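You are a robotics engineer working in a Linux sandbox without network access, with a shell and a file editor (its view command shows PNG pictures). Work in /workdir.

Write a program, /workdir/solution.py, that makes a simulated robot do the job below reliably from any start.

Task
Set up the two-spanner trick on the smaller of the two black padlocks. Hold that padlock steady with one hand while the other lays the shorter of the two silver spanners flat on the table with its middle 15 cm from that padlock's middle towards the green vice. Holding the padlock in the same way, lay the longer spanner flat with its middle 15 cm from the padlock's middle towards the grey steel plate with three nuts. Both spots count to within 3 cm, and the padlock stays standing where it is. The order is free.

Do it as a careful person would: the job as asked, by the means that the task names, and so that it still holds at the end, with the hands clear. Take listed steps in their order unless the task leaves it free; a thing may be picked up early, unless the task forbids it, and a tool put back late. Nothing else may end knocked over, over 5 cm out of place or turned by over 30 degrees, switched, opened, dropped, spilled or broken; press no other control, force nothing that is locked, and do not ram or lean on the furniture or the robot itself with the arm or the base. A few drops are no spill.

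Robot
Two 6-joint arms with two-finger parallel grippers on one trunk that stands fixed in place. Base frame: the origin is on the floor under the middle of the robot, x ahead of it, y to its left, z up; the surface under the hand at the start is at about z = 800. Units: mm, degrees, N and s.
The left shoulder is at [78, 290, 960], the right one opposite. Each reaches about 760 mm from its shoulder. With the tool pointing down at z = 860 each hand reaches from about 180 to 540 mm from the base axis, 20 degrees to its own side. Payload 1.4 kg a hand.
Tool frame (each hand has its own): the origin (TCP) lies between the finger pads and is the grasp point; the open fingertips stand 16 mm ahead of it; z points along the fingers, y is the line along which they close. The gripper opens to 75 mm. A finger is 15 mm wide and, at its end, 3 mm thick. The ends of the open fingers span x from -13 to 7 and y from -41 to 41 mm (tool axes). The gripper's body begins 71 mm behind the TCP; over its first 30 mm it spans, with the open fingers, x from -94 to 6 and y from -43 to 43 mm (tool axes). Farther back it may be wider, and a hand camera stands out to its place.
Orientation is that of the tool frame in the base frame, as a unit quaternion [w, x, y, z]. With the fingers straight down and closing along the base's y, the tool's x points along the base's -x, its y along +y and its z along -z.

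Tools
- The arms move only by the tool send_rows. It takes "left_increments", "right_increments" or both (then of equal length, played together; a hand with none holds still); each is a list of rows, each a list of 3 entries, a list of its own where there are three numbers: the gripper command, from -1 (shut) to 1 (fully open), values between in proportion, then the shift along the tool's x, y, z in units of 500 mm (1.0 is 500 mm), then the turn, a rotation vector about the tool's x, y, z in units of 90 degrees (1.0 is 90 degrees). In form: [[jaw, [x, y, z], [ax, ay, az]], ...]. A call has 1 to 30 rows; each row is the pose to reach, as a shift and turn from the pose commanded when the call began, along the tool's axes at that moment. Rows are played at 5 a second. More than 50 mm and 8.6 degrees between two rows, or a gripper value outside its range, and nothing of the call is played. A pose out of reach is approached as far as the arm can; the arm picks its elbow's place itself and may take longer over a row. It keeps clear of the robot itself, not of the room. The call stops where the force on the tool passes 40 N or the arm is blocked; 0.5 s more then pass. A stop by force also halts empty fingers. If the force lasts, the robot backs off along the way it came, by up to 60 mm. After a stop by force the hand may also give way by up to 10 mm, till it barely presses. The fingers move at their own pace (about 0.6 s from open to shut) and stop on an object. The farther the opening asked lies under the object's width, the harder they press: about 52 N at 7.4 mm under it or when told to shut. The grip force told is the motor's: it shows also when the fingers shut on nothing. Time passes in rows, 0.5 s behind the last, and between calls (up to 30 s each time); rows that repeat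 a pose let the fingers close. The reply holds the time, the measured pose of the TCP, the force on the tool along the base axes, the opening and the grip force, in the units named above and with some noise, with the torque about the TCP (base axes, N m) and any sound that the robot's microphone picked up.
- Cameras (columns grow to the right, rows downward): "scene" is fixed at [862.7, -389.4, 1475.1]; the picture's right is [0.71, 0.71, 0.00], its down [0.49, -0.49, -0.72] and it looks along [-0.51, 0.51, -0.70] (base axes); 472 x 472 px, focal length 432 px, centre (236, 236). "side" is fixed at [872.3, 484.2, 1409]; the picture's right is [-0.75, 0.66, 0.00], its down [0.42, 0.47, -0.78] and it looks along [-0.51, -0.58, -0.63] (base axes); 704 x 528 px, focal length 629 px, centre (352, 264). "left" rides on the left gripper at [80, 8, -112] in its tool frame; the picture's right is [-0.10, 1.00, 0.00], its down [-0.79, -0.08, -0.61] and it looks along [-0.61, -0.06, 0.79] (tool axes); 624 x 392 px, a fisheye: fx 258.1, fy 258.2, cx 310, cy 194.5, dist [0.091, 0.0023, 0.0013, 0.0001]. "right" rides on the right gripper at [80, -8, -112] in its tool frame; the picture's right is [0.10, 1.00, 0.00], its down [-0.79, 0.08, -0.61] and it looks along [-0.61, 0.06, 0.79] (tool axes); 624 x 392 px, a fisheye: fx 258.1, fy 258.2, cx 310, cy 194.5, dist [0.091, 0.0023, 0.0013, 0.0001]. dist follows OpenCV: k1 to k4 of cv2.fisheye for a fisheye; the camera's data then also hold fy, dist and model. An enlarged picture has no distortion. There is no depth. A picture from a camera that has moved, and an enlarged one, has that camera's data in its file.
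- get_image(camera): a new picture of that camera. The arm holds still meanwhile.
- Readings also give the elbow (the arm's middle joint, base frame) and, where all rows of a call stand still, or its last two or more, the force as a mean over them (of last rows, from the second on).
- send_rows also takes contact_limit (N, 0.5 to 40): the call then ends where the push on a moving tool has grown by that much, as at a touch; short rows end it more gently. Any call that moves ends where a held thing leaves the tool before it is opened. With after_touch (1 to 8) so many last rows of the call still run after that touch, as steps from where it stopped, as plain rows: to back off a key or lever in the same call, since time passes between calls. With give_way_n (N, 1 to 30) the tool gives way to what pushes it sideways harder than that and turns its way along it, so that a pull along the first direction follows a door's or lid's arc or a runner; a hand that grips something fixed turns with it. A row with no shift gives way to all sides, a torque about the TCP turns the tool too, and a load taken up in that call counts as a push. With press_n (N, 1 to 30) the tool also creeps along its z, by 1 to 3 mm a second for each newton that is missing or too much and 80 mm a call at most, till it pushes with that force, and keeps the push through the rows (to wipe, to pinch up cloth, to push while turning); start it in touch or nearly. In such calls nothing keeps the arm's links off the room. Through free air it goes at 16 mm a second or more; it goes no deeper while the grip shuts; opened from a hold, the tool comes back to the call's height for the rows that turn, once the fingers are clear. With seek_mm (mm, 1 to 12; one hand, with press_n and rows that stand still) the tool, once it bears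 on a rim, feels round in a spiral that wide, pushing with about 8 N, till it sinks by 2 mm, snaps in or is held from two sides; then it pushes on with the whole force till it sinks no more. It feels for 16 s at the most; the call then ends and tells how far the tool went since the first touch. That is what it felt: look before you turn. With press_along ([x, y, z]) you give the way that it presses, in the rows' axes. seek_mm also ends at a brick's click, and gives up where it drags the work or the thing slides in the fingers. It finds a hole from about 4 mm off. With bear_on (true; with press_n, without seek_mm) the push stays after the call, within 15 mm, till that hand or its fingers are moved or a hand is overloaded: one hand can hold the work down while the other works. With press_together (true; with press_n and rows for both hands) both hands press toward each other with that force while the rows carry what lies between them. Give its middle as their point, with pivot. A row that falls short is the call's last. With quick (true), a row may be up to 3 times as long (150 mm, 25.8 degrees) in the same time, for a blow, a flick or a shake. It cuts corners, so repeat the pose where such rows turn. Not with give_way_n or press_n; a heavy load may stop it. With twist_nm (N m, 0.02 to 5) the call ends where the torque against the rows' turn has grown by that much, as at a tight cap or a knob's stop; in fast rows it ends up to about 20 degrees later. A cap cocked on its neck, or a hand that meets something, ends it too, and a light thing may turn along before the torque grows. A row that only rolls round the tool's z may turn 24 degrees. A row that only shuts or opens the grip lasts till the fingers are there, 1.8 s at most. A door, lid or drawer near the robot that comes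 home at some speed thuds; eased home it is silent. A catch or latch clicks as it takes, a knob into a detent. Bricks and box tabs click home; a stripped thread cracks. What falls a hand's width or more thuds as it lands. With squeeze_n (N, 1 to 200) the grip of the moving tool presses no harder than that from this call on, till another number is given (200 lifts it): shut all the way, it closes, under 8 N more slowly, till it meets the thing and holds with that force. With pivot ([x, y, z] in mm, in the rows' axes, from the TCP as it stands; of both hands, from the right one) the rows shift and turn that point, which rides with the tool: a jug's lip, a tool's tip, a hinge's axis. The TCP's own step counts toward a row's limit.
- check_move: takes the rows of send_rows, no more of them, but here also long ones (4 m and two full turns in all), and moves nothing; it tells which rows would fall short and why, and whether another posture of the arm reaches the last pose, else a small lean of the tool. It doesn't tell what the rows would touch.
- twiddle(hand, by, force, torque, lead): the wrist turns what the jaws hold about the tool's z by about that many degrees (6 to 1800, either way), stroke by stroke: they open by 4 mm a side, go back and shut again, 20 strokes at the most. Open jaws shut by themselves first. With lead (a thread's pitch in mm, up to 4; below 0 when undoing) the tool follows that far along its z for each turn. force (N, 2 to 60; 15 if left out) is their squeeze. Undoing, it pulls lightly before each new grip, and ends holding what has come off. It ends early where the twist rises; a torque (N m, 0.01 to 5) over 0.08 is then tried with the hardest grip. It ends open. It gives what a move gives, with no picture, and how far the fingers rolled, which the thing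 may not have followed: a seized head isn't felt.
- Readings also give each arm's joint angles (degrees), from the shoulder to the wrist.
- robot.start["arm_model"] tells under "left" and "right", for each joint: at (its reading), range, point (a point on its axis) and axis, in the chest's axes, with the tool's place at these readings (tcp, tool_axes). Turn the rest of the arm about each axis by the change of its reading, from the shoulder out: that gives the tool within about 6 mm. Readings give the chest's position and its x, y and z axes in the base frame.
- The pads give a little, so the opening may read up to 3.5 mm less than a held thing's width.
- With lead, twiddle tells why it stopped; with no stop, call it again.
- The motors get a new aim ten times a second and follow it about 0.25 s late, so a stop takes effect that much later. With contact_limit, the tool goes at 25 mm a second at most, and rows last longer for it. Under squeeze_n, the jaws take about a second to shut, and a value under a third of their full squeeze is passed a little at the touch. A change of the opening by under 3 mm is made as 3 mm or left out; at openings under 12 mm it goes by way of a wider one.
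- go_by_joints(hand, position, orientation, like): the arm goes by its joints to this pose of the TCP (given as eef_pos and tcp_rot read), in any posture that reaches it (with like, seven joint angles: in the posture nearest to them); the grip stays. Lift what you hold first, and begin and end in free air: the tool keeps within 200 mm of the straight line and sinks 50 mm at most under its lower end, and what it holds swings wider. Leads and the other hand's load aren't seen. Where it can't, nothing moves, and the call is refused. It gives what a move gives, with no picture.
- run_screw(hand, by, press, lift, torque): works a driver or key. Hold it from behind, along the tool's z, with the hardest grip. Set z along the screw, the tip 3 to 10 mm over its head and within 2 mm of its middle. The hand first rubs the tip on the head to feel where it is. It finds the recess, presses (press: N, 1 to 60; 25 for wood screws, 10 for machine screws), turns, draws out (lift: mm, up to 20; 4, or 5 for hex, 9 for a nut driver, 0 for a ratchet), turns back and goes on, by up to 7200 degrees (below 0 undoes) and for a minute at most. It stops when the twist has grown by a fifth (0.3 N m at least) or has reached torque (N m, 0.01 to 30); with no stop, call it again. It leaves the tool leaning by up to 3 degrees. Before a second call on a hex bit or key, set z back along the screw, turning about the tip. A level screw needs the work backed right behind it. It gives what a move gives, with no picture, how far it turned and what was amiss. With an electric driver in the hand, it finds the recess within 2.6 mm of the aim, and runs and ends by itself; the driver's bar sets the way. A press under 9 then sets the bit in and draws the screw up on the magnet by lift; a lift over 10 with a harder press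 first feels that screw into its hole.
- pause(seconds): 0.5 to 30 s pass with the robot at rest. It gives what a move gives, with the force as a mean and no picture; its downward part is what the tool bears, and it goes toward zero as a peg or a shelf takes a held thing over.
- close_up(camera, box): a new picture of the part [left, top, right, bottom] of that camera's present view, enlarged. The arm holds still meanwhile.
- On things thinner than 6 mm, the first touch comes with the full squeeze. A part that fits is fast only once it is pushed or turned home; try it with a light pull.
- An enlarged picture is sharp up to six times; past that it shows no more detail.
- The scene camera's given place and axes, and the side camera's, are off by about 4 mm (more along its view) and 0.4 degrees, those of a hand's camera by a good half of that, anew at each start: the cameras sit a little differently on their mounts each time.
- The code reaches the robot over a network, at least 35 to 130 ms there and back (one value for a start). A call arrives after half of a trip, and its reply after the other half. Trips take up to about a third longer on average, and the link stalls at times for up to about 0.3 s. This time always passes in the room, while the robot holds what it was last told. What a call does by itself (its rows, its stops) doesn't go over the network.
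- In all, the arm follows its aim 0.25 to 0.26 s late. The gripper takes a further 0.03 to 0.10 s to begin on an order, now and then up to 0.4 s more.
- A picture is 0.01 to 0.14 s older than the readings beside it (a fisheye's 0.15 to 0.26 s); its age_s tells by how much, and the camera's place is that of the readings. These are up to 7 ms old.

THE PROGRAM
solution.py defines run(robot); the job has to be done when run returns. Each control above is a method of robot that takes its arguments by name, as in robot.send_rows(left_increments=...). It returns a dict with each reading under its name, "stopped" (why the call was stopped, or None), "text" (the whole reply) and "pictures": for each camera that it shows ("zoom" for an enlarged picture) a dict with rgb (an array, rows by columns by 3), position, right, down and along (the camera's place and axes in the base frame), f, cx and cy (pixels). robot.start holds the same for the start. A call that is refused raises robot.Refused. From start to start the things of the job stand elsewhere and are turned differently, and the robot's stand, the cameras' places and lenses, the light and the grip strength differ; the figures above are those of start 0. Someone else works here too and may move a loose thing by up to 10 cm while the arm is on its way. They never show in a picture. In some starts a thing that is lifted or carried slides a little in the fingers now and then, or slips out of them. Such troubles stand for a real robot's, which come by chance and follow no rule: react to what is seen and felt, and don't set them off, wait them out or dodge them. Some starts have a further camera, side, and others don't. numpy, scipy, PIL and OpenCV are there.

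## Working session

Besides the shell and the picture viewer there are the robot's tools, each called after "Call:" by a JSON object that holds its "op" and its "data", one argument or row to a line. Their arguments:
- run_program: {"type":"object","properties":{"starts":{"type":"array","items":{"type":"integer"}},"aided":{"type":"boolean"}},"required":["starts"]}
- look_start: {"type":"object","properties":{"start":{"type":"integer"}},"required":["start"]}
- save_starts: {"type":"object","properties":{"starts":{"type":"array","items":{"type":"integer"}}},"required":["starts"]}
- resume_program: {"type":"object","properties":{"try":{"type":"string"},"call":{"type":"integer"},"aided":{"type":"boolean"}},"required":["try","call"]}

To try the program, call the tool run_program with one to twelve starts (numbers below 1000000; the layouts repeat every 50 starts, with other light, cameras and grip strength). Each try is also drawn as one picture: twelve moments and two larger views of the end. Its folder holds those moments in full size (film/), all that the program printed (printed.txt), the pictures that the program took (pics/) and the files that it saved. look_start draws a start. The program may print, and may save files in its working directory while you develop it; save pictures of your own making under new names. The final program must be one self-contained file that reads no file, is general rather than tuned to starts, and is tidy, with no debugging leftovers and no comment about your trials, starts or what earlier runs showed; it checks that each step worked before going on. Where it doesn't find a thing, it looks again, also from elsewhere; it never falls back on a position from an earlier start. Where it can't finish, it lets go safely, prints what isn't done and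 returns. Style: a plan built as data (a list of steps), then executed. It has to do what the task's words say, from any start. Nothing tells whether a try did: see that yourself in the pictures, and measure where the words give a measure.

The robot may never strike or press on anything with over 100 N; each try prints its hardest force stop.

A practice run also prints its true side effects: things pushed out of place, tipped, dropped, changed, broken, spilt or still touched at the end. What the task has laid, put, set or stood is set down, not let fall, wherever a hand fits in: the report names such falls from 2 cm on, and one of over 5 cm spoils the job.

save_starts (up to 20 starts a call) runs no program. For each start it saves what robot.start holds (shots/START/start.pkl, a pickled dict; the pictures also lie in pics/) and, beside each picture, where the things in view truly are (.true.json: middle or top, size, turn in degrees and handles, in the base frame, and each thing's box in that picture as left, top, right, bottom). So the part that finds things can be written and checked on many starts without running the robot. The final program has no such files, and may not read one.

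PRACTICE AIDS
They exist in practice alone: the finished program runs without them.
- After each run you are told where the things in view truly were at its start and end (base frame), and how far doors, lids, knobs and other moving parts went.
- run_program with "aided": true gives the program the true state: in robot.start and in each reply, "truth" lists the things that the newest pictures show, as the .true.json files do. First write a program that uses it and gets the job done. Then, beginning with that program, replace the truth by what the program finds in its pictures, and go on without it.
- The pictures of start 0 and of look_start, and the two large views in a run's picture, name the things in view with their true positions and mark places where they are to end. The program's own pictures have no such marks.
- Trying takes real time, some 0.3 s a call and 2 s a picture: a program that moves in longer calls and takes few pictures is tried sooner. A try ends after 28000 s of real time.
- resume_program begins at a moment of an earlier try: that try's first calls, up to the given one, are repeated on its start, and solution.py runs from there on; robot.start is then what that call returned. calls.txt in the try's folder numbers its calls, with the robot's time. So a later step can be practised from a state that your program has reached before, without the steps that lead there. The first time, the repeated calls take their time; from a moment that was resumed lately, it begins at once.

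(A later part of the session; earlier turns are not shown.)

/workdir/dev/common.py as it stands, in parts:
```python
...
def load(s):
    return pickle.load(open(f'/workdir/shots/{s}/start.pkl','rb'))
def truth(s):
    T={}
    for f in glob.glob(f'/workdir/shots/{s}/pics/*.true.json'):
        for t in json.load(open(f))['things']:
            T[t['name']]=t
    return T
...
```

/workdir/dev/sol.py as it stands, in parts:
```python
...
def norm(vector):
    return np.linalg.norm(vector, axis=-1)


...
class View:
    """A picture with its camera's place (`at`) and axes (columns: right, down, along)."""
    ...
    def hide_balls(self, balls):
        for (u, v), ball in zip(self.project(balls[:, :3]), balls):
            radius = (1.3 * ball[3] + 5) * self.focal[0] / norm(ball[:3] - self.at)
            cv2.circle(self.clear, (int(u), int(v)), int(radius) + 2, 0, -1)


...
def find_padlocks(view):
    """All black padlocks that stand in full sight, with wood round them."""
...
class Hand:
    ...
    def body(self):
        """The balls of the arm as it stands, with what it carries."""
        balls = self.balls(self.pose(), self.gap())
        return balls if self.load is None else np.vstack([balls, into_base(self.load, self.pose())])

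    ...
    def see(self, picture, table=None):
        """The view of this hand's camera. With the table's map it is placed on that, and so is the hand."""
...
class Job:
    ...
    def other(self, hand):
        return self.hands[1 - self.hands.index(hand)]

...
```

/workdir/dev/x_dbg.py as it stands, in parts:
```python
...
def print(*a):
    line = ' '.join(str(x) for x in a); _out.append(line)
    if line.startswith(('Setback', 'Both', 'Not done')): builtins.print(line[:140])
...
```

```bash
cd /workdir/dev && cat p3_arm.py p4_plan.py p5_hand.py
```

```text
# The arms' shape and reach. A pose is (x, y, z, yaw, tilt, lean): at 0, 0, 0 the fingers point down and
# close along y; tilt swings them forward, lean sideways. Bodies are sets of balls (x, y, z, radius).

SIDES = {"left": 1, "right": -1}
UPPER_ARM, FOREARM = 264.0, 252.2
JOINT_RANGES = np.array([[-148, -88, 2, -88, 15, -118], [173, 118, 168, 88, 165, 118]])
PLATFORM = Thing(np.array([36.0, 0.0]), 90.0, 870.0, 270.0, 70.0)
OPEN = 75.0

FINGER = np.array([[2, 1, 11, 4], [0, 2, 0, 6], [-12, 2, -1, 5], [-1, 7, -18, 8], [-25, 4, -18, 9], [-5, 10, -38, 11],
                   [-40, 7, -38, 12], [-7, 13, -60, 14], [-45, 12, -60, 14], [-83, 12, -62, 14]], float)
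PALM = np.array([*([x, y, -86, 21] for x in (-14, -44, -74) for y in (-25, 25)), *([-44, 0, z, 31] for z in (-120, -155, -185)),
                 [25, 0, -122, 11], [55, 0, -122, 11], [87, 0, -122, 17]], float)


def axes_of(poses):
    return about(2, poses[..., 3]) @ about(0, poses[..., 5]) @ about(1, 180 - poses[..., 4])


def pose_of(place, axes):
    yaw, lean = np.degrees([np.arctan2(-axes[0, 1], axes[1, 1]), np.arcsin(axes[2, 1])])
    forward, _, up = axes[:, 2] @ about(2, yaw) @ about(0, lean)
    return np.array([*place, yaw, np.degrees(np.arctan2(forward, -up)), lean])


def arm_base(side):
    return np.array([60.0, 300.0 * side, 960.0])


def posture(side, place, axes):
    """Joint angles for a place and axes of the tool, the reach that is left over, and the arm's balls."""
    wrist = place - axes @ np.array([44.0, 0, 166.3]) - arm_base(side)
    swing = np.degrees(np.arctan2(wrist[..., 1], wrist[..., 0]))
    m = about(2, -swing) @ axes
    pitch, splay = np.arctan2(-m[..., 2, 2], m[..., 0, 2]), np.arcsin(np.clip(m[..., 1, 2], -1, 1))
    roll = np.arctan2(m[..., 1, 0], m[..., 1, 1])
    # Places in the arm's upright plane are complex numbers: height + i * outward.
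    joint5 = wrist[..., 2] + 1j * (norm(wrist[..., :2]) - 20)
    joint4 = joint5 - 74j * np.exp(1j * pitch)
    bend = np.arccos(np.clip((abs(joint4) ** 2 - UPPER_ARM ** 2 - FOREARM ** 2) / (2 * UPPER_ARM * FOREARM), -1, 1))
    upper = np.angle(joint4) - np.angle(UPPER_ARM + FOREARM * np.exp(1j * bend))
    crank = bend + np.arctan2(60, 245)
    angles = np.degrees([upper, crank, pitch - upper - crank + np.pi / 2, np.pi / 2 + side * splay, -side * roll])
    elbow = UPPER_ARM * np.exp(1j * upper)
    knuckle = elbow - 60j * np.exp(1j * (upper + crank))
    spots = np.stack([*np.linspace(0 * elbow, elbow, 5), *np.linspace(knuckle, joint4, 6), (joint4 + joint5) / 2,
                      joint5 + 40 * np.exp(1j * pitch), joint5 + 72 * np.exp(1j * pitch)], -1)
    across = heading(swing)[..., None, :] * (spots.imag + 20)[..., None]
    centres = np.concatenate([across, spots.real[..., None]], -1) + arm_base(side)
    balls = np.concatenate([centres, np.full(spots.shape + (1,), 42.0)], -1)
    return np.stack([-side * swing, *angles], -1), UPPER_ARM + FOREARM - abs(joint4), balls


def gripper_balls(gap):
    finger = FINGER + [0, gap / 2, 0, 0]
    return np.vstack([finger, finger * [1, -1, 1, 1], PALM])


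def gripper_corners(gap):
    """Corners of the fingers and of the gripper's body, as they hide things from the hand's camera."""
    finger = np.array([(7, 0, 16), (-3, 0, 16), (7, 3, 16), (-3, 3, 16), (7, 0, -70), (7, 26, -70), (7, 26, -57),
                       (-90, 0, -70), (-90, 20, -70)]) + [0, gap / 2, 0]
    body = [*product((7, -94), (-45, 45), (-60, -92)), *product([7], (-gap / 2 - 26, gap / 2 + 26), [-60]),
            *product([-15], (-25, 25), [-150])]
    return finger, finger * [1, -1, 1], np.array(body, float)


def spanner_balls(spanner):
    """Balls along a lying spanner's handle and round its heads."""
    heads = [end * np.array([0.41, 0]) + 0.085 * heading(angle) for end in (1, -1) for angle in range(0, 360, 60)]
    spots = np.vstack([heads, np.outer(np.linspace(-0.24, 0.24, 5), [1, 0])]) * spanner.length
    return np.c_[spanner.place(np.c_[spots, np.full(len(spots), 4.0)]), np.full(len(spots), 4.0)]


def into_base(balls, poses):
    centres = balls[..., :3] @ np.swapaxes(axes_of(poses), -1, -2) + poses[..., None, :3]
    return np.concatenate([centres, np.broadcast_to(balls[..., 3:], centres.shape[:-1] + (1,))], -1)


def into_tool(balls, poses):
    centres = (balls[..., :3] - poses[..., None, :3]) @ axes_of(poses)
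    return np.concatenate([centres, np.broadcast_to(balls[..., 3:], centres.shape[:-1] + (1,))], -1)


def tip_depth(poses, gap):
    """How far the lowest corner of the fingers lies under the TCP."""
    corners = np.array(list(product((-3, 7), (-gap / 2, gap / 2), [16])))
    return -(axes_of(poses)[..., 2, :] @ corners.T).min(-1)


def above(hand, poses, height):
    """Poses higher up and nearer to the shoulder, so that their place stays in reach and in sight."""
    outward = poses[..., :2] - arm_base(hand.side)[:2]
    raised = np.array(poses, float)
    raised[..., :2] -= (0.3 + 0.6 * ramp(poses[..., 4:5], 40, 65)) * height * outward / norm(outward)[..., None]
    raised[..., 2] += height
    return raised


class Room:
    """What a hand has to keep clear of: things on the table, and the other arm's balls."""

    def __init__(self, hand, things, other_arm):
        self.hand, self.other_arm = hand, other_arm
        self.things = [*things, replace(PLATFORM, xy=PLATFORM.xy + hand.shift[:2])]

    def margins(self, poses, gap, load=None):
        """For each pose, the mm to spare in reach, at the joints' stops, and to the other arm, the
        things and the table. `load` holds the balls of a carried thing, in the tool's frame."""
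        hand, axes, place = self.hand, axes_of(poses), poses[..., :3] - self.hand.shift
        angles, reach, _ = posture(hand.side, place, hand.slant.T @ axes)
        stops = np.minimum(angles - JOINT_RANGES[0], JOINT_RANGES[1] - angles).min(-1)
        balls = hand.balls(poses, gap)
        table = (balls[..., 2] - balls[..., 3])[..., 2 * len(FINGER):].min(-1) - TABLE_Z
        if load is not None:
            balls = np.concatenate([balls, into_base(load, poses)], -2)
        centres, radii = balls[..., :3].astype(np.float32), balls[..., 3]
        apart = distance.cdist(centres.reshape(-1, 3), self.other_arm[:, :3]) - self.other_arm[:, 3]
        arm = (apart.min(1).reshape(radii.shape) - radii).min(-1)
        low, high = centres.reshape(-1, 3).min(0), centres.reshape(-1, 3).max(0)
        near = [thing for thing in self.things if norm(np.clip(thing.xy, low[:2], high[:2]) - thing.xy) < thing.length + 60]
        things = np.min([(thing.distance(centres) - radii).min(-1) for thing in near], 0)
        return np.stack([reach - 1, 2 * (stops - 3), arm - 12, things - 2, table - 3], -1)
# Choosing grips and routes

HOVER = 70.0
CARRY = 16.0
PICK_GAP = 36.0
FLAT_LEAN = 72.0


def search(cost, middle, spread, count=240, rounds=8):
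    """The cheapest parameters found by drawing ever closer round the best ones."""
    random = np.random.default_rng(0)
    best, spread = np.array(middle, float), np.array(spread, float)
    for _ in range(rounds):
        trials = np.vstack([best, random.normal(middle, spread, (count, len(best)))])
        elite = trials[np.argsort(cost(trials))[:count // 10]]
        best, middle, spread = elite[0], elite.mean(0), 0.7 * elite.std(0) + 0.3 * spread
    return best


def crowding(margins):
    """A cost that grows as margins shrink under 25 mm, and steeply under 0."""
    return (np.maximum(1 - margins / 25, 0) ** 2 + np.maximum(1 - margins / 4, 0) + 3 * (margins < 0)).sum(-1)


def choose(hand, options, what):
    """Searches each option, a (judge, middle, spread), and returns the cheapest poses that keep all
    margins, with their cost. A judge gives the margins, own cost and poses of each set of parameters."""
    found = []
    for judge, middle, spread in options:
        def cost(trials):
            margins, extra, _ = judge(trials)
            return crowding(margins) + extra

        best = search(cost, middle, spread)[None]
        margins, _, (poses,) = judge(best)
        if margins.min() >= 0:
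            found.append((cost(best)[0] + abs(poses[0, 3] - hand.pose()[3]) / 200, poses))
    if not found:
        raise Setback(f"there is no clear way to {what}")
    return min(found, key=lambda pair: pair[0])


def bite(poses, spots):
    """How far within a finger's outline the best of some spots lies."""
    x, _, z = np.moveaxis((spots - poses[..., None, :3]) @ axes_of(poses), -1, 0)
    return np.min([7 - x, 16 - z, (x - z + 19) / np.sqrt(2)], 0).max(-1)


def is_flat(pose):
    """Whether the hand lies on its side, as it does to bear on the padlock."""
    return abs(pose[5]) > 45


def plan_hold(room, padlock):
    """The cost and pose of a hold on the padlock. It is pinched across its ends or else its faces,
    nearly square, as it would spin otherwise. Where that is out of reach, the shut fingers bear on
    its top with their flat side."""
    hand, bearing = room.hand, room.hand.bearing(padlock.xy)
    outline = padlock_outline(72) @ about(2, padlock.yaw)[:2, :2].T

    def margins(poses, gap, *limits):
        return np.c_[room.margins(poses, gap), room.margins(above(hand, poses, HOVER), OPEN)[:, :3] + 4, np.transpose(limits)]

    def pinch(across, skew, reluctance):
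        square = bearing + wrap(padlock.yaw + across - bearing)

        def judge(x):
            yaw, tilt, lean, ahead, height = x.T
            poses = np.c_[padlock.xy + ahead[:, None] * heading(yaw), TABLE_Z + height, x[:, :3]]
            widest = outline[np.argmax(heading(yaw + 90) @ outline.T, 1)]
            edges = [on_table(padlock.xy + end * widest)[:, None] + np.outer(np.linspace(8, 29, 8), [0, 0, 1]) for end in (1, -1)]
            limits = (4 * (np.minimum(*(bite(poses, edge) for edge in edges)) - 2),
                      3 * (height - tip_depth(poses, padlock.length) - 5), 4 * (skew - abs(yaw - square)))
            extra = ((yaw - bearing) / 80) ** 2 + ((yaw - square) / skew) ** 2 + ((tilt - 25) / 60) ** 2 + (lean / 5) ** 2
            return margins(poses, OPEN, *limits), extra + reluctance, poses[:, None]

        return judge, [square, 35, 0, 0, 26], [skew / 2, 20, 3, 6, 7]

    def bear(side):
        def judge(x):
            yaw, lean, along = x.T
            poses = np.c_[np.zeros((len(x), 3)), yaw - 90 * side, 0 * yaw, side * lean]
            flat = np.c_[(along - 12) / 2, -side * (3 + (16 - along) * np.tan(np.radians(90 - FLAT_LEAN))), along]
            poses[:, :3] = on_table(padlock.xy, PADLOCK_TOP) - np.einsum("nij,nj->ni", axes_of(poses), flat)
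            extra = ((yaw - bearing) / 60) ** 2 + ((lean - FLAT_LEAN) / 4) ** 2 + ((along - 2) / 4) ** 2
            return margins(poses, 0, 5 * (8 - abs(lean - FLAT_LEAN)), 5 * (10 - along)), extra + 12, poses[:, None]

        return judge, [bearing, FLAT_LEAN, 2], [10, 3, 3]

    return choose(hand, [pinch(90, 18, 0), pinch(0, 10, 3), bear(1), bear(-1)], "hold the padlock")


def swung(poses, centre, spot, yaw):
    """Poses turned to `yaw` about an upright axis through `centre`, which is taken to `spot`."""
    lever = about(2, yaw - poses[..., 3])[..., :2, :2] @ (poses[..., :2] - centre)[..., None]
    return np.concatenate([spot + lever[..., 0], poses[..., 2:3], np.asarray(yaw)[..., None], poses[..., 4:]], -1)


def lifted(poses, height=CARRY):
    return poses + [0, 0, height, 0, 0, 0]


def plan_grasp(pick_room, lay_room, spanner, spot):
    """The cost of a grip on the spanner's handle, and its poses for picking it up and for laying it
    on the spot. Both have the same tilt and lean, so that the spanner stays level."""
    hand = pick_room.hand
    bearing = hand.bearing(spot)

    def option(yaw):
        def judge(x):
            along, tilt, lean, last_yaw, aside = x[:, 0], x[:, 1], x[:, 2], x[:, 3], x[:, 4:]
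            pick = np.c_[np.zeros((len(x), 3)), np.full(len(x), yaw), tilt, lean]
            pick[:, :2] = spanner.xy + along[:, None] * heading(yaw) - (axes_of(pick) @ [2, 0, 13])[:, :2]
            pick[:, 2] = TABLE_Z + tip_depth(pick, PICK_GAP)
            lay = swung(pick, spanner.xy, spot + aside, last_yaw)
            load = into_tool(spanner_balls(spanner), pick)
            margins = [np.min([room.margins(poses, PICK_GAP, load), room.margins(lifted(poses), PICK_GAP, load),
                               room.margins(above(hand, poses, HOVER), OPEN) + 4], 0)
                       for room, poses in ((pick_room, pick), (lay_room, lay))]
            limits = [0.22 * spanner.length - abs(along), 42 - tilt, tilt + 25, 2 * (16 - abs(lean)), 4 * (8 - norm(aside))]
            extra = (along / 25) ** 2 + ((tilt - 10) / 40) ** 2 + (lean / 6) ** 2 + ((last_yaw - yaw) / 150) ** 2 + (norm(aside) / 5) ** 2
            return np.c_[margins[0], margins[1], 4 * np.transpose(limits)], extra, np.stack([pick, lay], 1)

        return judge, [0, 15, 0, bearing, 0, 0], [12, 15, 5, 40, 3, 3]

    first = hand.bearing(spanner.xy) + wrap(spanner.yaw - hand.bearing(spanner.xy))
    second = first - np.copysign(180, first - hand.bearing(spanner.xy))
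    return choose(hand, [option(first), option(second)], "take and lay the spanner")


def plan_wait(room, start, lay, load):
    """Where a carried spanner can wait, short of its spot, for the other hand to hold the padlock."""
    poses = lifted(lay) + np.pad(50 * heading(np.arange(0, 360, 15.0)), ((0, 0), (0, 4)))
    return poses[np.argmin(crowding(room.margins(poses, PICK_GAP, load)) + norm(poses[:, :2] - start[:2]) / 200)]


def plan_route(room, start, goal, load=None):
    """Poses from start to goal, bent round what is in the way. With a load they stay level."""
    share = np.linspace(0, 1, 21)[:, None]
    gap = OPEN if load is None else 16.0
    allowed = np.minimum(room.margins(np.array([start, goal]), gap, load).min(0) - 1, 0)

    def ways(bends):
        arch, wave = bends[:, None, :6].copy(), bends[:, None, 6:]
        arch[..., 2] = abs(arch[..., 2])
        return start + share * (goal - start) + np.sin(np.pi * share) * arch + np.sin(2 * np.pi * share) * wave

    def cost(bends):
        crowd = crowding(room.margins(ways(bends), gap, load) - allowed)
        return crowd.mean(1) + 0.3 * crowd.max(1) + (bends ** 2).sum(1) / 150 ** 2

    spread = [60, 60, 40, 25, 10, 0, 25, 25, 0, 15, 0, 0] if load is None else [60, 60, 0, 35, 0, 0, 30, 30, 0, 20, 0, 0]
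    way = ways(np.zeros((1, 12)))[0]
    if room.margins(way, gap, load).min() < 15:
        way = ways(search(cost, np.zeros(12), spread, 100, 6)[None])[0]
    if np.any(room.margins(way, gap, load) < allowed):
        raise Setback(f"the {room.hand.name} hand has no clear route")
    return way[1:]
# Steering a hand

EMPTY = 4.0
FINGERTIPS = np.array([[5.2, 39, 11.7], [5.2, -39, 11.7]])


class Hand:
    """One arm, steered in the scene's frame. `slant` and `shift` turn its readings into its true pose."""

    def __init__(self, robot, readings, name):
        self.robot, self.readings, self.name, self.side = robot, readings, name, SIDES[name]
        self.slant, self.shift = np.eye(3), np.zeros(3)
        self.placed, self.mount_errors = False, []
        self.opening = OPEN
        self.load = None

    def frame(self):
        w, x, y, z = self.readings[self.name + "_tcp_rot"]
        return self.readings[self.name + "_eef_pos"] + self.shift, self.slant @ Rotation.from_quat([x, y, z, w]).as_matrix()

    def pose(self):
        return pose_of(*self.frame())

    def gap(self):
        return self.readings[self.name + "_finger_gap"]

    def mirrored(self, pose):
        """This hand's counterpart of a pose of the left hand."""
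        return np.array(pose, float) * [1, self.side, 1, self.side, 1, self.side]

    def bearing(self, xy):
        """The direction from the shoulder to a place."""
        x, y = xy - (arm_base(self.side) + self.shift)[:2]
        return np.degrees(np.arctan2(y, x))

    def balls(self, poses, gap):
        arm = posture(self.side, poses[..., :3] - self.shift, axes_of(poses))[2] + np.append(self.shift, 0)
        return np.concatenate([into_base(gripper_balls(gap), poses), arm], -2)

    def body(self):
        """The balls of the arm as it stands, with what it carries."""
        balls = self.balls(self.pose(), self.gap())
        return balls if self.load is None else np.vstack([balls, into_base(self.load, self.pose())])

    def send(self, poses, **options):
        """Plays poses as rows. They count from the measured pose, which makes up for the arm's sag."""
        for first in range(0, len(poses), 30):
            place, axes = self.frame()
            rows = [[2 * self.opening / OPEN - 1, ((pose[:3] - place) @ self.slant.T @ axes / 500).tolist(),
                     (turn_of(axes.T @ axes_of(pose)) / 90).tolist()] for pose in poses[first:first + 30]]
            self.readings.update(self.robot.send_rows(**{self.name + "_increments": rows}, **options))
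            if self.load is not None and self.gap() < EMPTY:
                raise Mishap(f"the spanner slipped out of the {self.name} hand")
            if self.readings["stopped"]:
                raise Setback(f"the {self.name} arm was stopped: {self.readings['stopped']}")

    def move(self, *way, step=30.0):
        """Goes through poses at about `step` mm a row."""
        way = np.array([self.pose(), *way])
        change = np.diff(way, axis=0)
        rows = np.cumsum([0, *np.maximum(norm(change[:, :3]), 4.5 * np.abs(change[:, 3:]).sum(1)) / step + 1e-6])
        at = np.linspace(0, rows[-1], int(rows[-1]) + 2)[1:]
        self.send([*np.transpose([np.interp(at, rows, values) for values in way.T]), way[-1]])

    def settle(self, pose, within=1.5, step=12.0):
        """Goes to a pose and works off what friction leaves over. Returns the mm still missing."""
        self.move(pose, step=step)
        for _ in range(6):
            if norm(self.pose()[:3] - pose[:3]) < within:
                break
            self.move(pose, step=step)
        return norm(self.pose()[:3] - pose[:3])

    def grip(self, opening, **options):
        """Opens or shuts the fingers in place and returns their gap."""
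        self.opening = opening
        self.send([self.pose()] * 4, **options)
        return self.gap()

    def press(self, force, **options):
        """Feels its way straight down until it pushes with that force."""
        down = np.array([0, 0, -1.0]) @ self.frame()[1]
        self.send([self.pose()] * 7, press_n=force, press_along=down.tolist(), **options)

    def gauge(self, view):
        """Learns from the fingertips in a picture how far the camera sits off its given place."""
        place, axes = self.readings[self.name + "_eef_pos"], self.slant.T @ self.frame()[1]
        tips = place + FINGERTIPS @ axes.T
        seen = [find_fingertip(view, pixel) for pixel in view.project(tips)]
        if self.gap() > OPEN - 0.5 and all(pixel is not None for pixel in seen):
            fit = optimize.least_squares(lambda error: (view.project(tips - axes @ error) - seen).ravel(), np.zeros(3))
            if fit.cost < 0.3 and norm(fit.x) < 11:
                self.mount_errors.append(fit.x)

    def see(self, picture, table=None):
        """The view of this hand's camera. With the table's map it is placed on that, and so is the hand."""
        view, (place, axes) = View(picture), self.frame()
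        self.gauge(view)
        read_place, read_axes = place - self.shift, view.axes
        mount = view.at - read_place + self.slant.T @ axes @ np.median(self.mount_errors or [np.zeros(3)], 0)
        view.at, view.axes = place + self.slant @ mount, self.slant @ read_axes
        for corners in gripper_corners(self.gap()):
            view.hide(place + corners @ axes.T, 4)
        view.placed = table is not None and table.locate(view, place, 1.0 if self.placed else 3.0)
        self.placed |= view.placed
        self.slant = view.axes @ read_axes.T
        self.shift = view.at - self.slant @ mount - read_place
        return view
```

```bash
cd /workdir/dev && cat p6_job.py; cat build.py x_dbg.py
```

```text
# The job

ERRANDS = {"short spanner": "vice", "long spanner": "plate"}
SPOT_DISTANCE = 150.0
CLOSE_ENOUGH = 16.0
TOUCH_N, BEAR_N, PINCH_N, GRASP_N = 3, 5, 12, 200
MOST_MISHAPS, MOST_SETBACKS = 15, 7
REST = (290, 300, 1010, 0, 5, 0)
LOOKOUTS = [REST, (390, 300, 1060, 5, 25, 0), (380, 190, 1040, -20, 15, 0), (300, 400, 1040, -15, 10, 0), (330, 400, 1080, 25, 30, 0)]


def size_pair(sightings):
    """The smaller and the larger of two like things, each from its best sighting."""
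    ranked = sorted(sightings, key=lambda thing: -thing.match)
    for other in ranked[1:]:
        if norm(other.xy - ranked[0].xy) > 25 and abs(np.log(other.length / ranked[0].length)) > 0.08:
            return sorted((ranked[0], other), key=lambda thing: thing.length)
    return []


class Job:
    def __init__(self, robot):
        self.robot = robot
        self.readings = dict(robot.start)
        self.hands = [Hand(robot, self.readings, name) for name in SIDES]
        self.table = TableMap(View(robot.start["pictures"]["scene"]))
        self.things, self.clutter, self.laid = {}, [], set()
        self.errand = self.lay_offset = None
        self.holder = self.hold_marks = None
        for hand in self.hands:
            view = hand.see(robot.start["pictures"][hand.name], self.table)
            if view.placed:
                self.table.add(view)

    def other(self, hand):
        return self.hands[1 - self.hands.index(hand)]

    def room(self, hand, *ignored, other_arm=None):
        things = [thing for name, thing in self.things.items() if name not in ignored] + self.clutter
        return Room(hand, things, self.other(hand).body() if other_arm is None else other_arm)

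    def spot(self, name):
        middle = self.things["padlock"].xy
        towards = self.things[ERRANDS[name]].xy - middle
        return middle + SPOT_DISTANCE * towards / norm(towards)

    def lay_pose(self, name):
        return self.lay_offset + np.pad(self.spot(name), (0, 4))

    def unfinished(self):
        return [name for name in ERRANDS if name not in self.laid or norm(self.things[name].xy - self.spot(name)) > CLOSE_ENOUGH]

    # Looking

    def look(self, hand, locate=True):
        self.readings.update(self.robot.pause(seconds=0.5))
        view = hand.see(self.robot.get_image(camera=hand.name)["pictures"][hand.name], self.table if locate else None)
        view.hide_balls(self.other(hand).body())
        return view

    def overview(self):
        view = View(self.robot.get_image(camera="scene")["pictures"]["scene"])
        view.placed = True
        for hand in self.hands:
            view.hide_balls(hand.body())
        return view

    def views(self, hands):
        return [view for view in (*map(self.look, hands), self.overview()) if view.placed]

    def survey(self):
        """Looks from one place after another until all things are found, and ends at rest."""
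        spanners, padlocks, views = [], [], []
        for lookout in LOOKOUTS:
            for hand in self.hands:
                self.travel(hand, hand.mirrored(lookout))
            for view in self.views(self.hands):
                views.append(view)
                self.table.add(view)
                spanners += find_spanners(view)
                padlocks += find_padlocks(view)
                for name, find in (("vice", find_vice), ("plate", find_plate)):
                    thing = name not in self.things and find(view)
                    if thing:
                        self.things[name] = thing
            found = dict([*zip(ERRANDS, size_pair(spanners)), *zip(["padlock"], size_pair(padlocks))])
            missing = [name for name in ("padlock", *ERRANDS) if name not in found]
            missing += [name for name in ERRANDS.values() if name not in self.things]
            if not missing:
                break
        self.things.update(found)
        self.clutter = find_clutter(views, self.things.values())
        for hand in self.hands:
            self.rest(hand)
        if missing:
            raise Setback("not found: " + ", ".join(missing))

    def find_again(self, hand, name):
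        """Looks for a spanner that isn't where it was: from where the hand is, then from farther off."""
        before = self.things[name]
        for lookout in (hand.pose(), hand.mirrored(REST)):
            self.travel(hand, lookout)
            alike = [spanner for view in self.views([hand]) for spanner in find_spanners(view)
                     if abs(np.log(spanner.length / before.length)) < 0.06]
            if alike:
                self.things[name] = replace(max(alike, key=lambda spanner: spanner.match), length=before.length)
                return
        raise Setback(f"the {name} is out of sight")

    def sight_spanner(self, hand, name):
        """Notes where the hand's camera sees the spanner, and returns how far off it was expected."""
        before = self.things[name]
        seen = fit_spanner(self.look(hand), before)
        if seen.match < 0.5:
            raise Mishap(f"the {name} isn't where it was")
        self.things[name] = seen
        return norm(seen.xy - before.xy) + abs(wrap(seen.yaw - before.yaw))

    def sight_padlock(self, hand, locate=True):
        """Like sight_spanner. Where the view isn't placed on the table, it is the hand's place that
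        is corrected, by the padlock's place and size in the picture."""
        view, before = self.look(hand, locate), self.things["padlock"]
        seen = fit_padlock(view, before, "yaw", "length") if view.placed else fit_padlock(view, before, "rise")
        error = on_table(before.xy) - on_table(seen.xy, seen.rise)
        if seen.match < 0.5 or norm(error) > (35 if locate else 12) or abs(seen.length / PADLOCK_SIZE[0] - 1) > 0.2:
            raise Setback("the padlock isn't where it was")
        if view.placed:
            self.things["padlock"] = seen
        else:
            hand.shift = hand.shift + error
        return norm(error)

    def approach(self, hand, sight, plan):
        """Brings the hand over the first pose that `plan` gives, takes a sight from there and plans
        anew, until both stay as they are. Returns that plan."""
        poses = plan()
        for _ in range(4):
            self.travel(hand, above(hand, poses[0], HOVER))
            change, poses = sight(), plan()
            if change < 15 and norm(above(hand, poses[0], HOVER) - hand.pose()) < 35:
                return poses
        raise Setback(f"the {hand.name} hand doesn't get a steady sight")

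    # Steps

    def travel(self, hand, goal):
        if norm(goal - hand.pose()) > 12:
            hand.move(*plan_route(self.room(hand), hand.pose(), goal))
            hand.settle(goal, within=8)

    def rest(self, hand):
        self.travel(hand, hand.mirrored(REST))

    def hold(self, hand):
        """Pinches the padlock or bears on it, after centring the hand by sight on the way down."""
        pose, = self.approach(hand, lambda: self.sight_padlock(hand),
                              lambda: plan_hold(self.room(hand, "padlock"), self.things["padlock"])[1])
        if is_flat(pose):
            hand.grip(0)
        ready = lifted(pose, 7 * is_flat(pose))
        for stage in (above(hand, pose, 30), ready):
            hand.settle(stage, within=3)
            self.sight_padlock(hand, locate=False)
        if hand.settle(ready, within=1.2) > 6:
            raise Setback("the hand didn't get to the padlock")
        if is_flat(pose):
            hand.press(BEAR_N, bear_on=True)
            held = abs(hand.pose()[2] - pose[2]) < 5
        else:
            padlock = self.things["padlock"]
            width = np.ptp(padlock_outline(72) @ heading(pose[3] + 90 - padlock.yaw))
            held = -4 < hand.grip(0, squeeze_n=PINCH_N) - width < 2.5
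        if not held:
            raise Setback("the hand doesn't hold the padlock")
        self.holder, self.hold_marks = hand, (hand.gap(), hand.pose()[2])

    def check_hold(self):
        gap, height = self.hold_marks
        if abs(self.holder.gap() - gap) > 2.5 or abs(self.holder.pose()[2] - height) > 5:
            raise Setback("the hold on the padlock was lost")

    def take(self, hand, name, holder_arm):
        def plan():
            return plan_grasp(self.room(hand, name), self.room(hand, name, other_arm=holder_arm), self.things[name], self.spot(name))[1]

        self.errand = hand, name
        self.laid.discard(name)
        pick, lay = self.approach(hand, lambda: self.sight_spanner(hand, name), plan)
        aimed_at = self.things[name].xy
        hand.opening = PICK_GAP
        hand.settle(above(hand, pick, 25), within=4)
        if self.sight_spanner(hand, name) > 12:
            raise Mishap(f"the {name} has moved")
        spanner = self.things[name]
        pick[:2] += spanner.xy - aimed_at
        hand.settle(lifted(pick, 5), within=2.5)
        hand.press(TOUCH_N)
        if not 0.05 < hand.grip(0, squeeze_n=GRASP_N) / spanner.length < 0.1:
            raise Mishap(f"the fingers didn't close on the {name}'s handle")
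        hand.load = into_tool(spanner_balls(spanner), pick)
        self.lay_offset = lay - np.pad(self.spot(name), (0, 4))
        hand.settle(lifted(pick, 0.7 * CARRY), within=4)

    def carry(self, hand, name, holder_arm):
        """Carries the spanner low over the table to its spot; short of it while the padlock isn't held."""
        goal = lifted(self.lay_pose(name))
        if self.holder is None:
            goal = plan_wait(self.room(hand, name, other_arm=holder_arm), hand.pose(), self.lay_pose(name), hand.load)
        way = plan_route(self.room(hand, name), hand.pose(), goal, hand.load)
        for leg in np.array_split(way, 1 + int(norm(goal - hand.pose()) / 80)):
            hand.move(*leg, step=20)

    def lay(self, hand, name):
        """Sets the spanner down while the padlock is held, and looks at where it lies."""
        self.look(hand)
        hand.settle(lifted(self.lay_pose(name), 7), within=3)
        self.check_hold()
        self.things[name] = replace(self.things[name], xy=self.spot(name), yaw=self.lay_offset[3])
        self.release(hand)
        self.check_hold()
        self.sight_spanner(hand, name)
        self.laid.add(name)
        if name in self.unfinished():
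            raise Mishap(f"the {name} lies beside its spot")

    def release(self, hand):
        """Sets down what the hand carries, opens the fingers if they hold anything, and draws them up."""
        carrying, hand.load = hand.load is not None, None
        if hand is self.holder:
            self.holder = None
        if hand.opening == 0 and hand.gap() > EMPTY:
            if carrying:
                hand.press(TOUCH_N)
            hand.grip(min(hand.gap() + 23, OPEN))
        pose = hand.pose()
        if pose[2] < TABLE_Z + HOVER + PADLOCK_TOP * is_flat(pose):
            hand.settle(above(hand, pose, HOVER), within=10)
        hand.opening = OPEN

    def let_go(self):
        """Frees both hands, the holding one last, whatever state they are in."""
        for hand in sorted(self.hands, key=lambda hand: (hand is self.holder, hand.load is None)):
            for action in (self.release, self.release, self.rest):
                try:
                    action(hand)
                except (Setback, self.robot.Refused) as trouble:
                    print("Setback:", trouble)

    # Plans

    def steps(self, name, layer, early):
        """The cost and the steps of laying a spanner with one hand. With `early` it is picked up before
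        the other hand holds the padlock."""
        spanner, holder = self.things[name], self.other(layer)
        cost, holder_arm, hold = 0, holder.body(), []
        if self.holder is None:
            cost, (pose,) = plan_hold(self.room(holder, "padlock"), self.things["padlock"])
            holder_arm, hold = holder.balls(pose, PADLOCK_SIZE[0]), [(self.hold, holder)]
        lay_room = self.room(layer, name, other_arm=holder_arm)
        pick_room = self.room(layer, name) if early else lay_room
        grasp_cost, (pick, lay) = plan_grasp(pick_room, lay_room, spanner, self.spot(name))
        load = into_tool(spanner_balls(spanner), pick)
        stop = plan_wait(lay_room, pick, lay, load) if early else lifted(pick)
        plan_route(pick_room, lifted(pick), stop, load)
        plan_route(lay_room, stop, lifted(lay), load)
        take, carry = (self.take, layer, name, holder_arm), (self.carry, layer, name, holder_arm)
        steps = [take, carry, *hold] if early else [*hold, take]
        steps += [carry, (self.lay, layer, name), (self.rest, layer), (self.release, holder), (self.rest, holder)]
        return cost + grasp_cost + 3 * early, steps

    def plan(self):
        """The steps that lay one more spanner, preferably with the hand on the side of its spot."""
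        choices = [(name, layer) for name in self.unfinished() for layer in
                   sorted(self.hands, key=lambda hand: -hand.side * (self.spot(name) - self.things["padlock"].xy)[1])]
        for name, layer in [self.errand[::-1]] if self.holder else choices:
            plans = []
            for early in (False,) if self.holder else (False, True):
                with suppress(Setback):
                    plans.append(self.steps(name, layer, early))
            if plans:
                return min(plans, key=lambda pair: pair[0])[1]
        raise Setback("there is no clear way to lay the " + " or the ".join(self.unfinished()))


def execute(steps):
    for action, *details in steps:
        action(*details)


def run(robot):
    job = Job(robot)
    preparation, mishaps, setbacks = [(job.survey,)], 0, 0
    while mishaps <= MOST_MISHAPS and setbacks <= MOST_SETBACKS:
        try:
            execute(preparation)
            if not job.unfinished():
                print("Both spanners lie on their spots.")
                return
            mishaps += len(job.laid & set(job.unfinished()))
            execute(job.plan())
            preparation = [(job.survey,)]
        except (Setback, robot.Refused) as trouble:
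            print("Setback:", trouble)
            mishap = isinstance(trouble, Mishap)
            mishaps, setbacks = mishaps + mishap, setbacks + (not mishap)
            if mishap and job.holder:
                preparation = [(job.release, job.errand[0]), (job.find_again, *job.errand)]
            else:
                preparation = [(job.let_go,), (job.survey,)]
    job.let_go()
    print("Not done:", ", ".join(f"the {name} isn't laid on its spot" for name in job.unfinished()) or "the last check")
import re,sys
parts=['p0_head.py','p1_view.py','p2_find.py','p3_arm.py','p4_plan.py','p5_hand.py','p6_job.py']
import os
src='\n\n'.join(open('/workdir/dev/'+p).read().strip('\n')+'\n' for p in parts if os.path.exists('/workdir/dev/'+p))
open('/workdir/dev/sol.py','w').write(src)
if len(sys.argv)>1:
    extra='' if sys.argv[1]=='final' else '\n\n'+open('/workdir/dev/'+sys.argv[1]).read()
    open('/workdir/solution.py','w').write(src+extra)
import pickle, time
np.set_printoptions(precision=1, suppress=True, linewidth=200)
class Spy:
    def __init__(s, robot):
        s.r = robot; s.start = robot.start; s.Refused = robot.Refused; s.log = [('start', {}, robot.start)]
    def __getattr__(s, name):
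        def call(**kw):
            out = getattr(s.r, name)(**kw); s.log.append((name, kw, out)); return out
        return call
    def save(s): pickle.dump(s.log, open('log.pkl', 'wb'))

import builtins
_out = []
def print(*a):
    line = ' '.join(str(x) for x in a); _out.append(line)
    if line.startswith(('Setback', 'Both', 'Not done')): builtins.print(line[:140])
def _short(t): return f"({t.xy[0]:.0f},{t.xy[1]:.0f} y{t.yaw:.0f} {t.length:.0f}x{t.width:.0f} m{t.match:.2f})"
def _wrap(cls, name, after):
    f = getattr(cls, name)
    def g(self, *a, **k):
        out = f(self, *a, **k); after(self, out, *a); return out
    g.__name__ = name; setattr(cls, name, g)
_T = lambda j: f"[{j.readings['time_s']:.0f}s #{len(j.robot.log)-1}]"
_wrap(Job, 'survey', lambda j, o: print(_T(j), 'survey', {k: _short(v) for k, v in j.things.items()}, 'clutter', [_short(c) for c in j.clutter if c.xy[0] < 800]))
_wrap(Job, 'look', lambda j, v, h, *a: print(_T(j), '   look', h.name, f'{v.placed} {getattr(v,"doubts",[0])[0]:.2f}', turn_of(h.slant), h.shift, 'at', h.pose()))
_wrap(Job, 'approach', lambda j, o, h, n, p: print(_T(j), '  approach', h.name, np.array(o).round(1).tolist()))
_wrap(Job, 'sight_padlock', lambda j, o, h, *a: print(_T(j), f'    sight padlock {o:.1f}', _short(j.things['padlock']), h.shift))
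_wrap(Job, 'sight_spanner', lambda j, o, h, n: print(_T(j), f'    sight {n} {o:.1f}', _short(j.things[n]), 'spot', j.spot(n)))
_wrap(Job, 'find_again', lambda j, o, h, n: print(_T(j), '  find again', _short(j.things[n])))
_wrap(Job, 'plan', lambda j, o: print(_T(j), 'plan', [s[0].__name__ + ':' + s[1].name[0] for s in o]))
for _n in ('hold', 'take', 'carry', 'release', 'lay'):
    _wrap(Job, _n, lambda j, o, h, *a, n=_n: print(_T(j), n, h.name, h.pose(), 'gap', h.gap(), j.readings[h.name + '_gripper_force']))
_wrap(Hand, 'settle', lambda h, o, p: print(f'      settle {h.name}', h.pose() - p))
_run = run
def run(robot):
    robot = Spy(robot)
    try: _run(robot)
    finally:
        robot.save()
        for i, (n, kw, r) in enumerate(robot.log):
            for l in r.get('text', '').split('\n'):
                if i and l and not l.startswith(('left_', 'right_', 'chest', 'time', 'taken')) and 'joints allow' not in l: print('NOTE', i, l[:170])
        open('dbg.txt', 'w').write('\n'.join(_out) + '\n')
```

```bash
cd /workdir/dev && cat t_find.py; ls ../shots | wc -l; ls ../runs 2>/dev/null | tail -20; ls ..
```

```text
from common import load,truth
from sol import *
import time,sys
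np.set_printoptions(precision=1,suppress=True,linewidth=170)
bad=0;stat={'s':[],'l':[],'p':[],'b':[]}
for s in range(50):
    d=load(s);T=truth(s); tb=np.array(T['wooden table top']['top'][:2])
    for c in ('scene','side'):
        v=View(d['pictures'][c]); t=time.time(); S=find_spanners(v); t1=time.time()-t; P=find_padlocks(v); t2=time.time()-t-t1
        ref={'s':T['seventeen millimetre spanner']['centre'][:2],'l':T['nineteen millimetre spanner']['centre'][:2],'p':T['small padlock']['centre'][:2],'b':tb+[38,-235]}
        got=set()
        for f in S+P:
            k=min('sl' if f.length>100 else 'pb',key=lambda k:norm(f.xy-ref[k]))
            if norm(f.xy-ref[k])>35: print(s,c,'FALSE',f); continue
            got.add(k); stat[k].append([*(f.xy-ref[k]),wrap(f.yaw-90),f.length,f.match])
        if not got>={'s','l','p'}: print(s,c,'missing',{'s','l','p'}-got)
print(t1,t2)
for k,a in stat.items():
    a=np.array(a); print(k,len(a),'mean',a.mean(0),'sd',a.std(0),'min',a.min(0).round(2).tolist(),'max',a.max(0))
50
007_start11
007_start12
007_start13
007_start17
007_start2
007_start7
008_start13
009_start0
009_start1
010_start12
010_start16
010_start2
010_start21
010_start31
010_start5
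010_start7
010_start8
011_start44
012_start57
012_start62
dev
pics
runs
shots
solution.py
start0
```

```bash
cd /workdir/dev && cat common.py; cat > t_pad.py <<'E'
from common import load,truth
from sol import *
import pickle,sys
np.set_printoptions(precision=1,suppress=True,linewidth=170)
class R: 
    def __init__(s,d): s.start=d
out=[]
for s in range(int(sys.argv[1]),50,2):
    d=load(s);T=truth(s); tb=np.array(T['wooden table top']['top'][:2])
    j=Job(R(d))
    views={'scene':View(d['pictures']['scene'])}
    for h in j.hands:
        v=h.see(d['pictures'][h.name],j.table)
        if v.placed: views[h.name]=v
        views['scene'].hide_balls(h.body())
    ref={'p':T['small padlock']['centre'][:2],'b':tb+[38,-235]}
    line=[]
    for c,v in views.items():
        for f in find_padlocks(v):
            k=min('pb',key=lambda k:norm(f.xy-ref[k]))
            if norm(f.xy-ref[k])>35: k='FALSE'
            line.append(f'{c[0]}:{k} {f.length:.0f} m{f.match:.2f}')
    print(s,' | '.join(line),flush=True)
E
python3 build.py; (python3 t_pad.py 0 > a0.txt & python3 t_pad.py 1 > a1.txt; wait); sort -n a0.txt a1.txt
```

```text
import pickle, json, glob, numpy as np, cv2
def load(s):
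    return pickle.load(open(f'/workdir/shots/{s}/start.pkl','rb'))
def truth(s):
    T={}
    for f in glob.glob(f'/workdir/shots/{s}/pics/*.true.json'):
        for t in json.load(open(f))['things']:
            T[t['name']]=t
    return T
from scipy.spatial.transform import Rotation as Rot
def cam_R(p): return np.array([p['right'],p['down'],p['along']],float).T
def project(p,P,R=None,C=None):
    R=cam_R(p) if R is None else R; C=np.array(p['position']) if C is None else C
    q=(np.asarray(P,float)-C)@R
    if p.get('model')=='fisheye':
        r=np.hypot(q[...,0],q[...,1])+1e-9; th=np.arctan2(r,q[...,2]); k=p['dist']; t2=th*th
        td=th*(1+t2*(k[0]+t2*(k[1]+t2*(k[2]+t2*k[3]))))
        return np.stack([p['f']*td*q[...,0]/r+p['cx'],p['fy']*td*q[...,1]/r+p['cy']],-1)
    z=np.where(q[...,2]>1,q[...,2],1e-3)
    return np.stack([p['f']*q[...,0]/z+p['cx'],p['f']*q[...,1]/z+p['cy']],-1)
def ortho(p,x0=150,x1=1000,y0=-850,y1=800,res=1.0,z=800,R=None,C=None):
    xs=np.arange(x1,x0,-res); ys=np.arange(y1,y0,-res)
    X,Y=np.meshgrid(xs,ys,indexing='ij')
    uv=project(p,np.stack([X,Y,np.full_like(X,z)],-1),R,C).astype(np.float32)-0.5
    return cv2.remap(p['rgb'],uv[...,0],uv[...,1],cv2.INTER_CUBIC)
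0 s:p 36 m0.97
1 s:p 37 m1.00 | l:b 43 m0.96
2 s:p 35 m0.98 | l:p 36 m1.00 | r:p 36 m1.00
3 s:p 36 m0.99
4 s:p 36 m0.99 | r:p 34 m0.99
5 s:p 36 m0.92
6 s:p 37 m1.00
7 s:p 37 m1.00 | r:p 35 m1.00
8 s:p 36 m0.99
9 s:p 35 m1.00 | l:p 36 m1.00 | l:b 43 m0.97
10 s:p 36 m0.99
11 s:p 33 m0.94 | l:b 45 m0.83 | r:p 33 m0.99
12 s:p 32 m0.98 | s:b 42 m0.96 | r:p 35 m1.00
13 s:p 37 m0.95
14 s:p 36 m0.99
15 s:b 45 m0.97 | s:p 35 m0.99
16 s:p 35 m0.99 | s:FALSE 42 m0.78 | l:p 36 m0.99 | l:b 41 m0.87 | r:p 36 m1.00
17 s:FALSE 35 m0.86 | s:p 36 m0.98
18 
19 s:p 35 m1.00 | l:p 35 m1.00 | r:p 35 m1.00
20 s:b 42 m0.97 | s:p 34 m0.93
21 s:p 33 m0.95 | s:b 44 m0.93 | l:b 40 m0.96
22 s:p 35 m1.00
23 s:p 36 m0.99
24 s:p 37 m1.00
25 s:b 33 m0.86 | r:p 36 m0.99
26 s:p 36 m1.00 | r:p 34 m0.99
27 s:p 35 m0.99 | s:b 50 m0.87
28 s:p 33 m0.99 | s:b 45 m0.99 | l:p 36 m1.00
29 s:p 35 m0.99 | l:b 42 m0.96 | r:FALSE 34 m0.79
30 s:p 36 m1.00 | r:p 36 m1.00
31 s:p 37 m0.97
32 
33 s:p 37 m1.00 | l:b 42 m0.95
34 s:p 37 m1.00 | l:b 42 m0.98
35 s:p 36 m0.99 | l:p 35 m1.00
36 s:p 35 m0.99 | s:b 46 m0.98
37 s:p 37 m1.00
38 s:p 35 m0.99
39 s:b 47 m0.97 | s:p 32 m0.92
40 s:p 36 m0.99 | l:b 42 m0.93
41 s:p 38 m0.95 | l:b 43 m0.99
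42 s:p 36 m1.00 | r:p 33 m1.00
43 s:p 35 m0.95
44 s:p 33 m0.98 | s:b 46 m0.95
45 s:p 36 m0.99
46 s:p 34 m0.97 | s:b 44 m0.97 | r:p 34 m1.00
47 s:p 37 m1.00
48 s:p 32 m0.99 | s:b 41 m0.95 | r:p 36 m1.00
49 s:p 34 m0.99 | l:p 36 m0.97 | l:b 41 m0.96 | r:p 35 m0.96
```

```bash
cd /workdir/dev && cat > t_pad2.py <<'E'
from common import load,truth
from sol import *
import pickle,sys,glob
np.set_printoptions(precision=1,suppress=True,linewidth=170)
class R: 
    def __init__(s,d): s.start=d
runs=sorted(glob.glob('/workdir/runs/01*/log.pkl'))
for f in runs[int(sys.argv[1])::2]:
    s=int(f.split('start')[1].split('/')[0]); T=truth(s%50); tb=np.array(T['wooden table top']['top'][:2])
    log=pickle.load(open(f,'rb')); j=Job(R(log[0][2])); line=[]; n=0
    ref={'p':T['small padlock']['centre'][:2],'b':tb+[38,-235]}
    for name,kw,r in log[1:]:
        j.readings.update(r)
        if name=='get_image':
            c=kw['camera']; n+=1
            if c=='scene':
                v=View(r['pictures'][c]); [v.hide_balls(h.body()) for h in j.hands]
            else:
                h=j.hands[c=='right']; v=h.see(r['pictures'][c],j.table); v.hide_balls(j.other(h).body())
                if not v.placed: continue
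            for p in find_padlocks(v):
                k=min('pb',key=lambda k:norm(p.xy-ref[k]))
                if norm(p.xy-ref[k])>35: k='FALSE'
                line.append(f'{c[0]}:{k} {p.length:.0f} m{p.match:.2f}')
            if n==3: break
    print(s,' | '.join(line),flush=True)
E
(python3 t_pad2.py 0 > a0.txt & python3 t_pad2.py 1 > a1.txt; wait); sort -n a0.txt a1.txt
python3 - <<'E'
import cv2,numpy as np
from common import *
ims=[cv2.resize(load(s)['pictures']['scene']['rgb'][...,::-1],(600,600),interpolation=cv2.INTER_CUBIC) for s in (0,18,25,32,3,8)]
cv2.imwrite('o.jpg',np.vstack([np.hstack(ims[:3]),np.hstack(ims[3:])]))
E
```

```text
2 l:p 34 m0.98 | l:FALSE 43 m0.76 | l:b 43 m0.96 | s:p 34 m0.99
5 l:b 42 m0.95 | s:p 36 m0.92
7 l:p 32 m0.95 | l:b 40 m0.88 | r:p 35 m0.99 | s:p 37 m1.00
8 l:b 41 m0.93 | r:p 35 m1.00 | s:p 36 m0.99
12 l:p 33 m0.96 | l:b 42 m0.94 | r:p 35 m1.00 | s:p 32 m0.98 | s:b 42 m0.95
16 l:p 36 m1.00 | l:b 42 m0.96 | r:p 35 m0.99 | s:p 35 m0.99 | s:FALSE 43 m0.78
21 l:b 40 m0.95 | s:p 33 m0.95 | s:b 43 m0.93
31 l:b 40 m0.93 | s:p 37 m0.96
44 l:b 42 m0.96 | s:p 33 m0.98 | s:b 46 m0.95
57 l:p 33 m0.99 | l:b 41 m0.92 | r:p 35 m1.00
62 l:p 32 m0.97 | l:b 39 m0.94 | r:p 33 m0.99 | s:b 39 m0.93
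```

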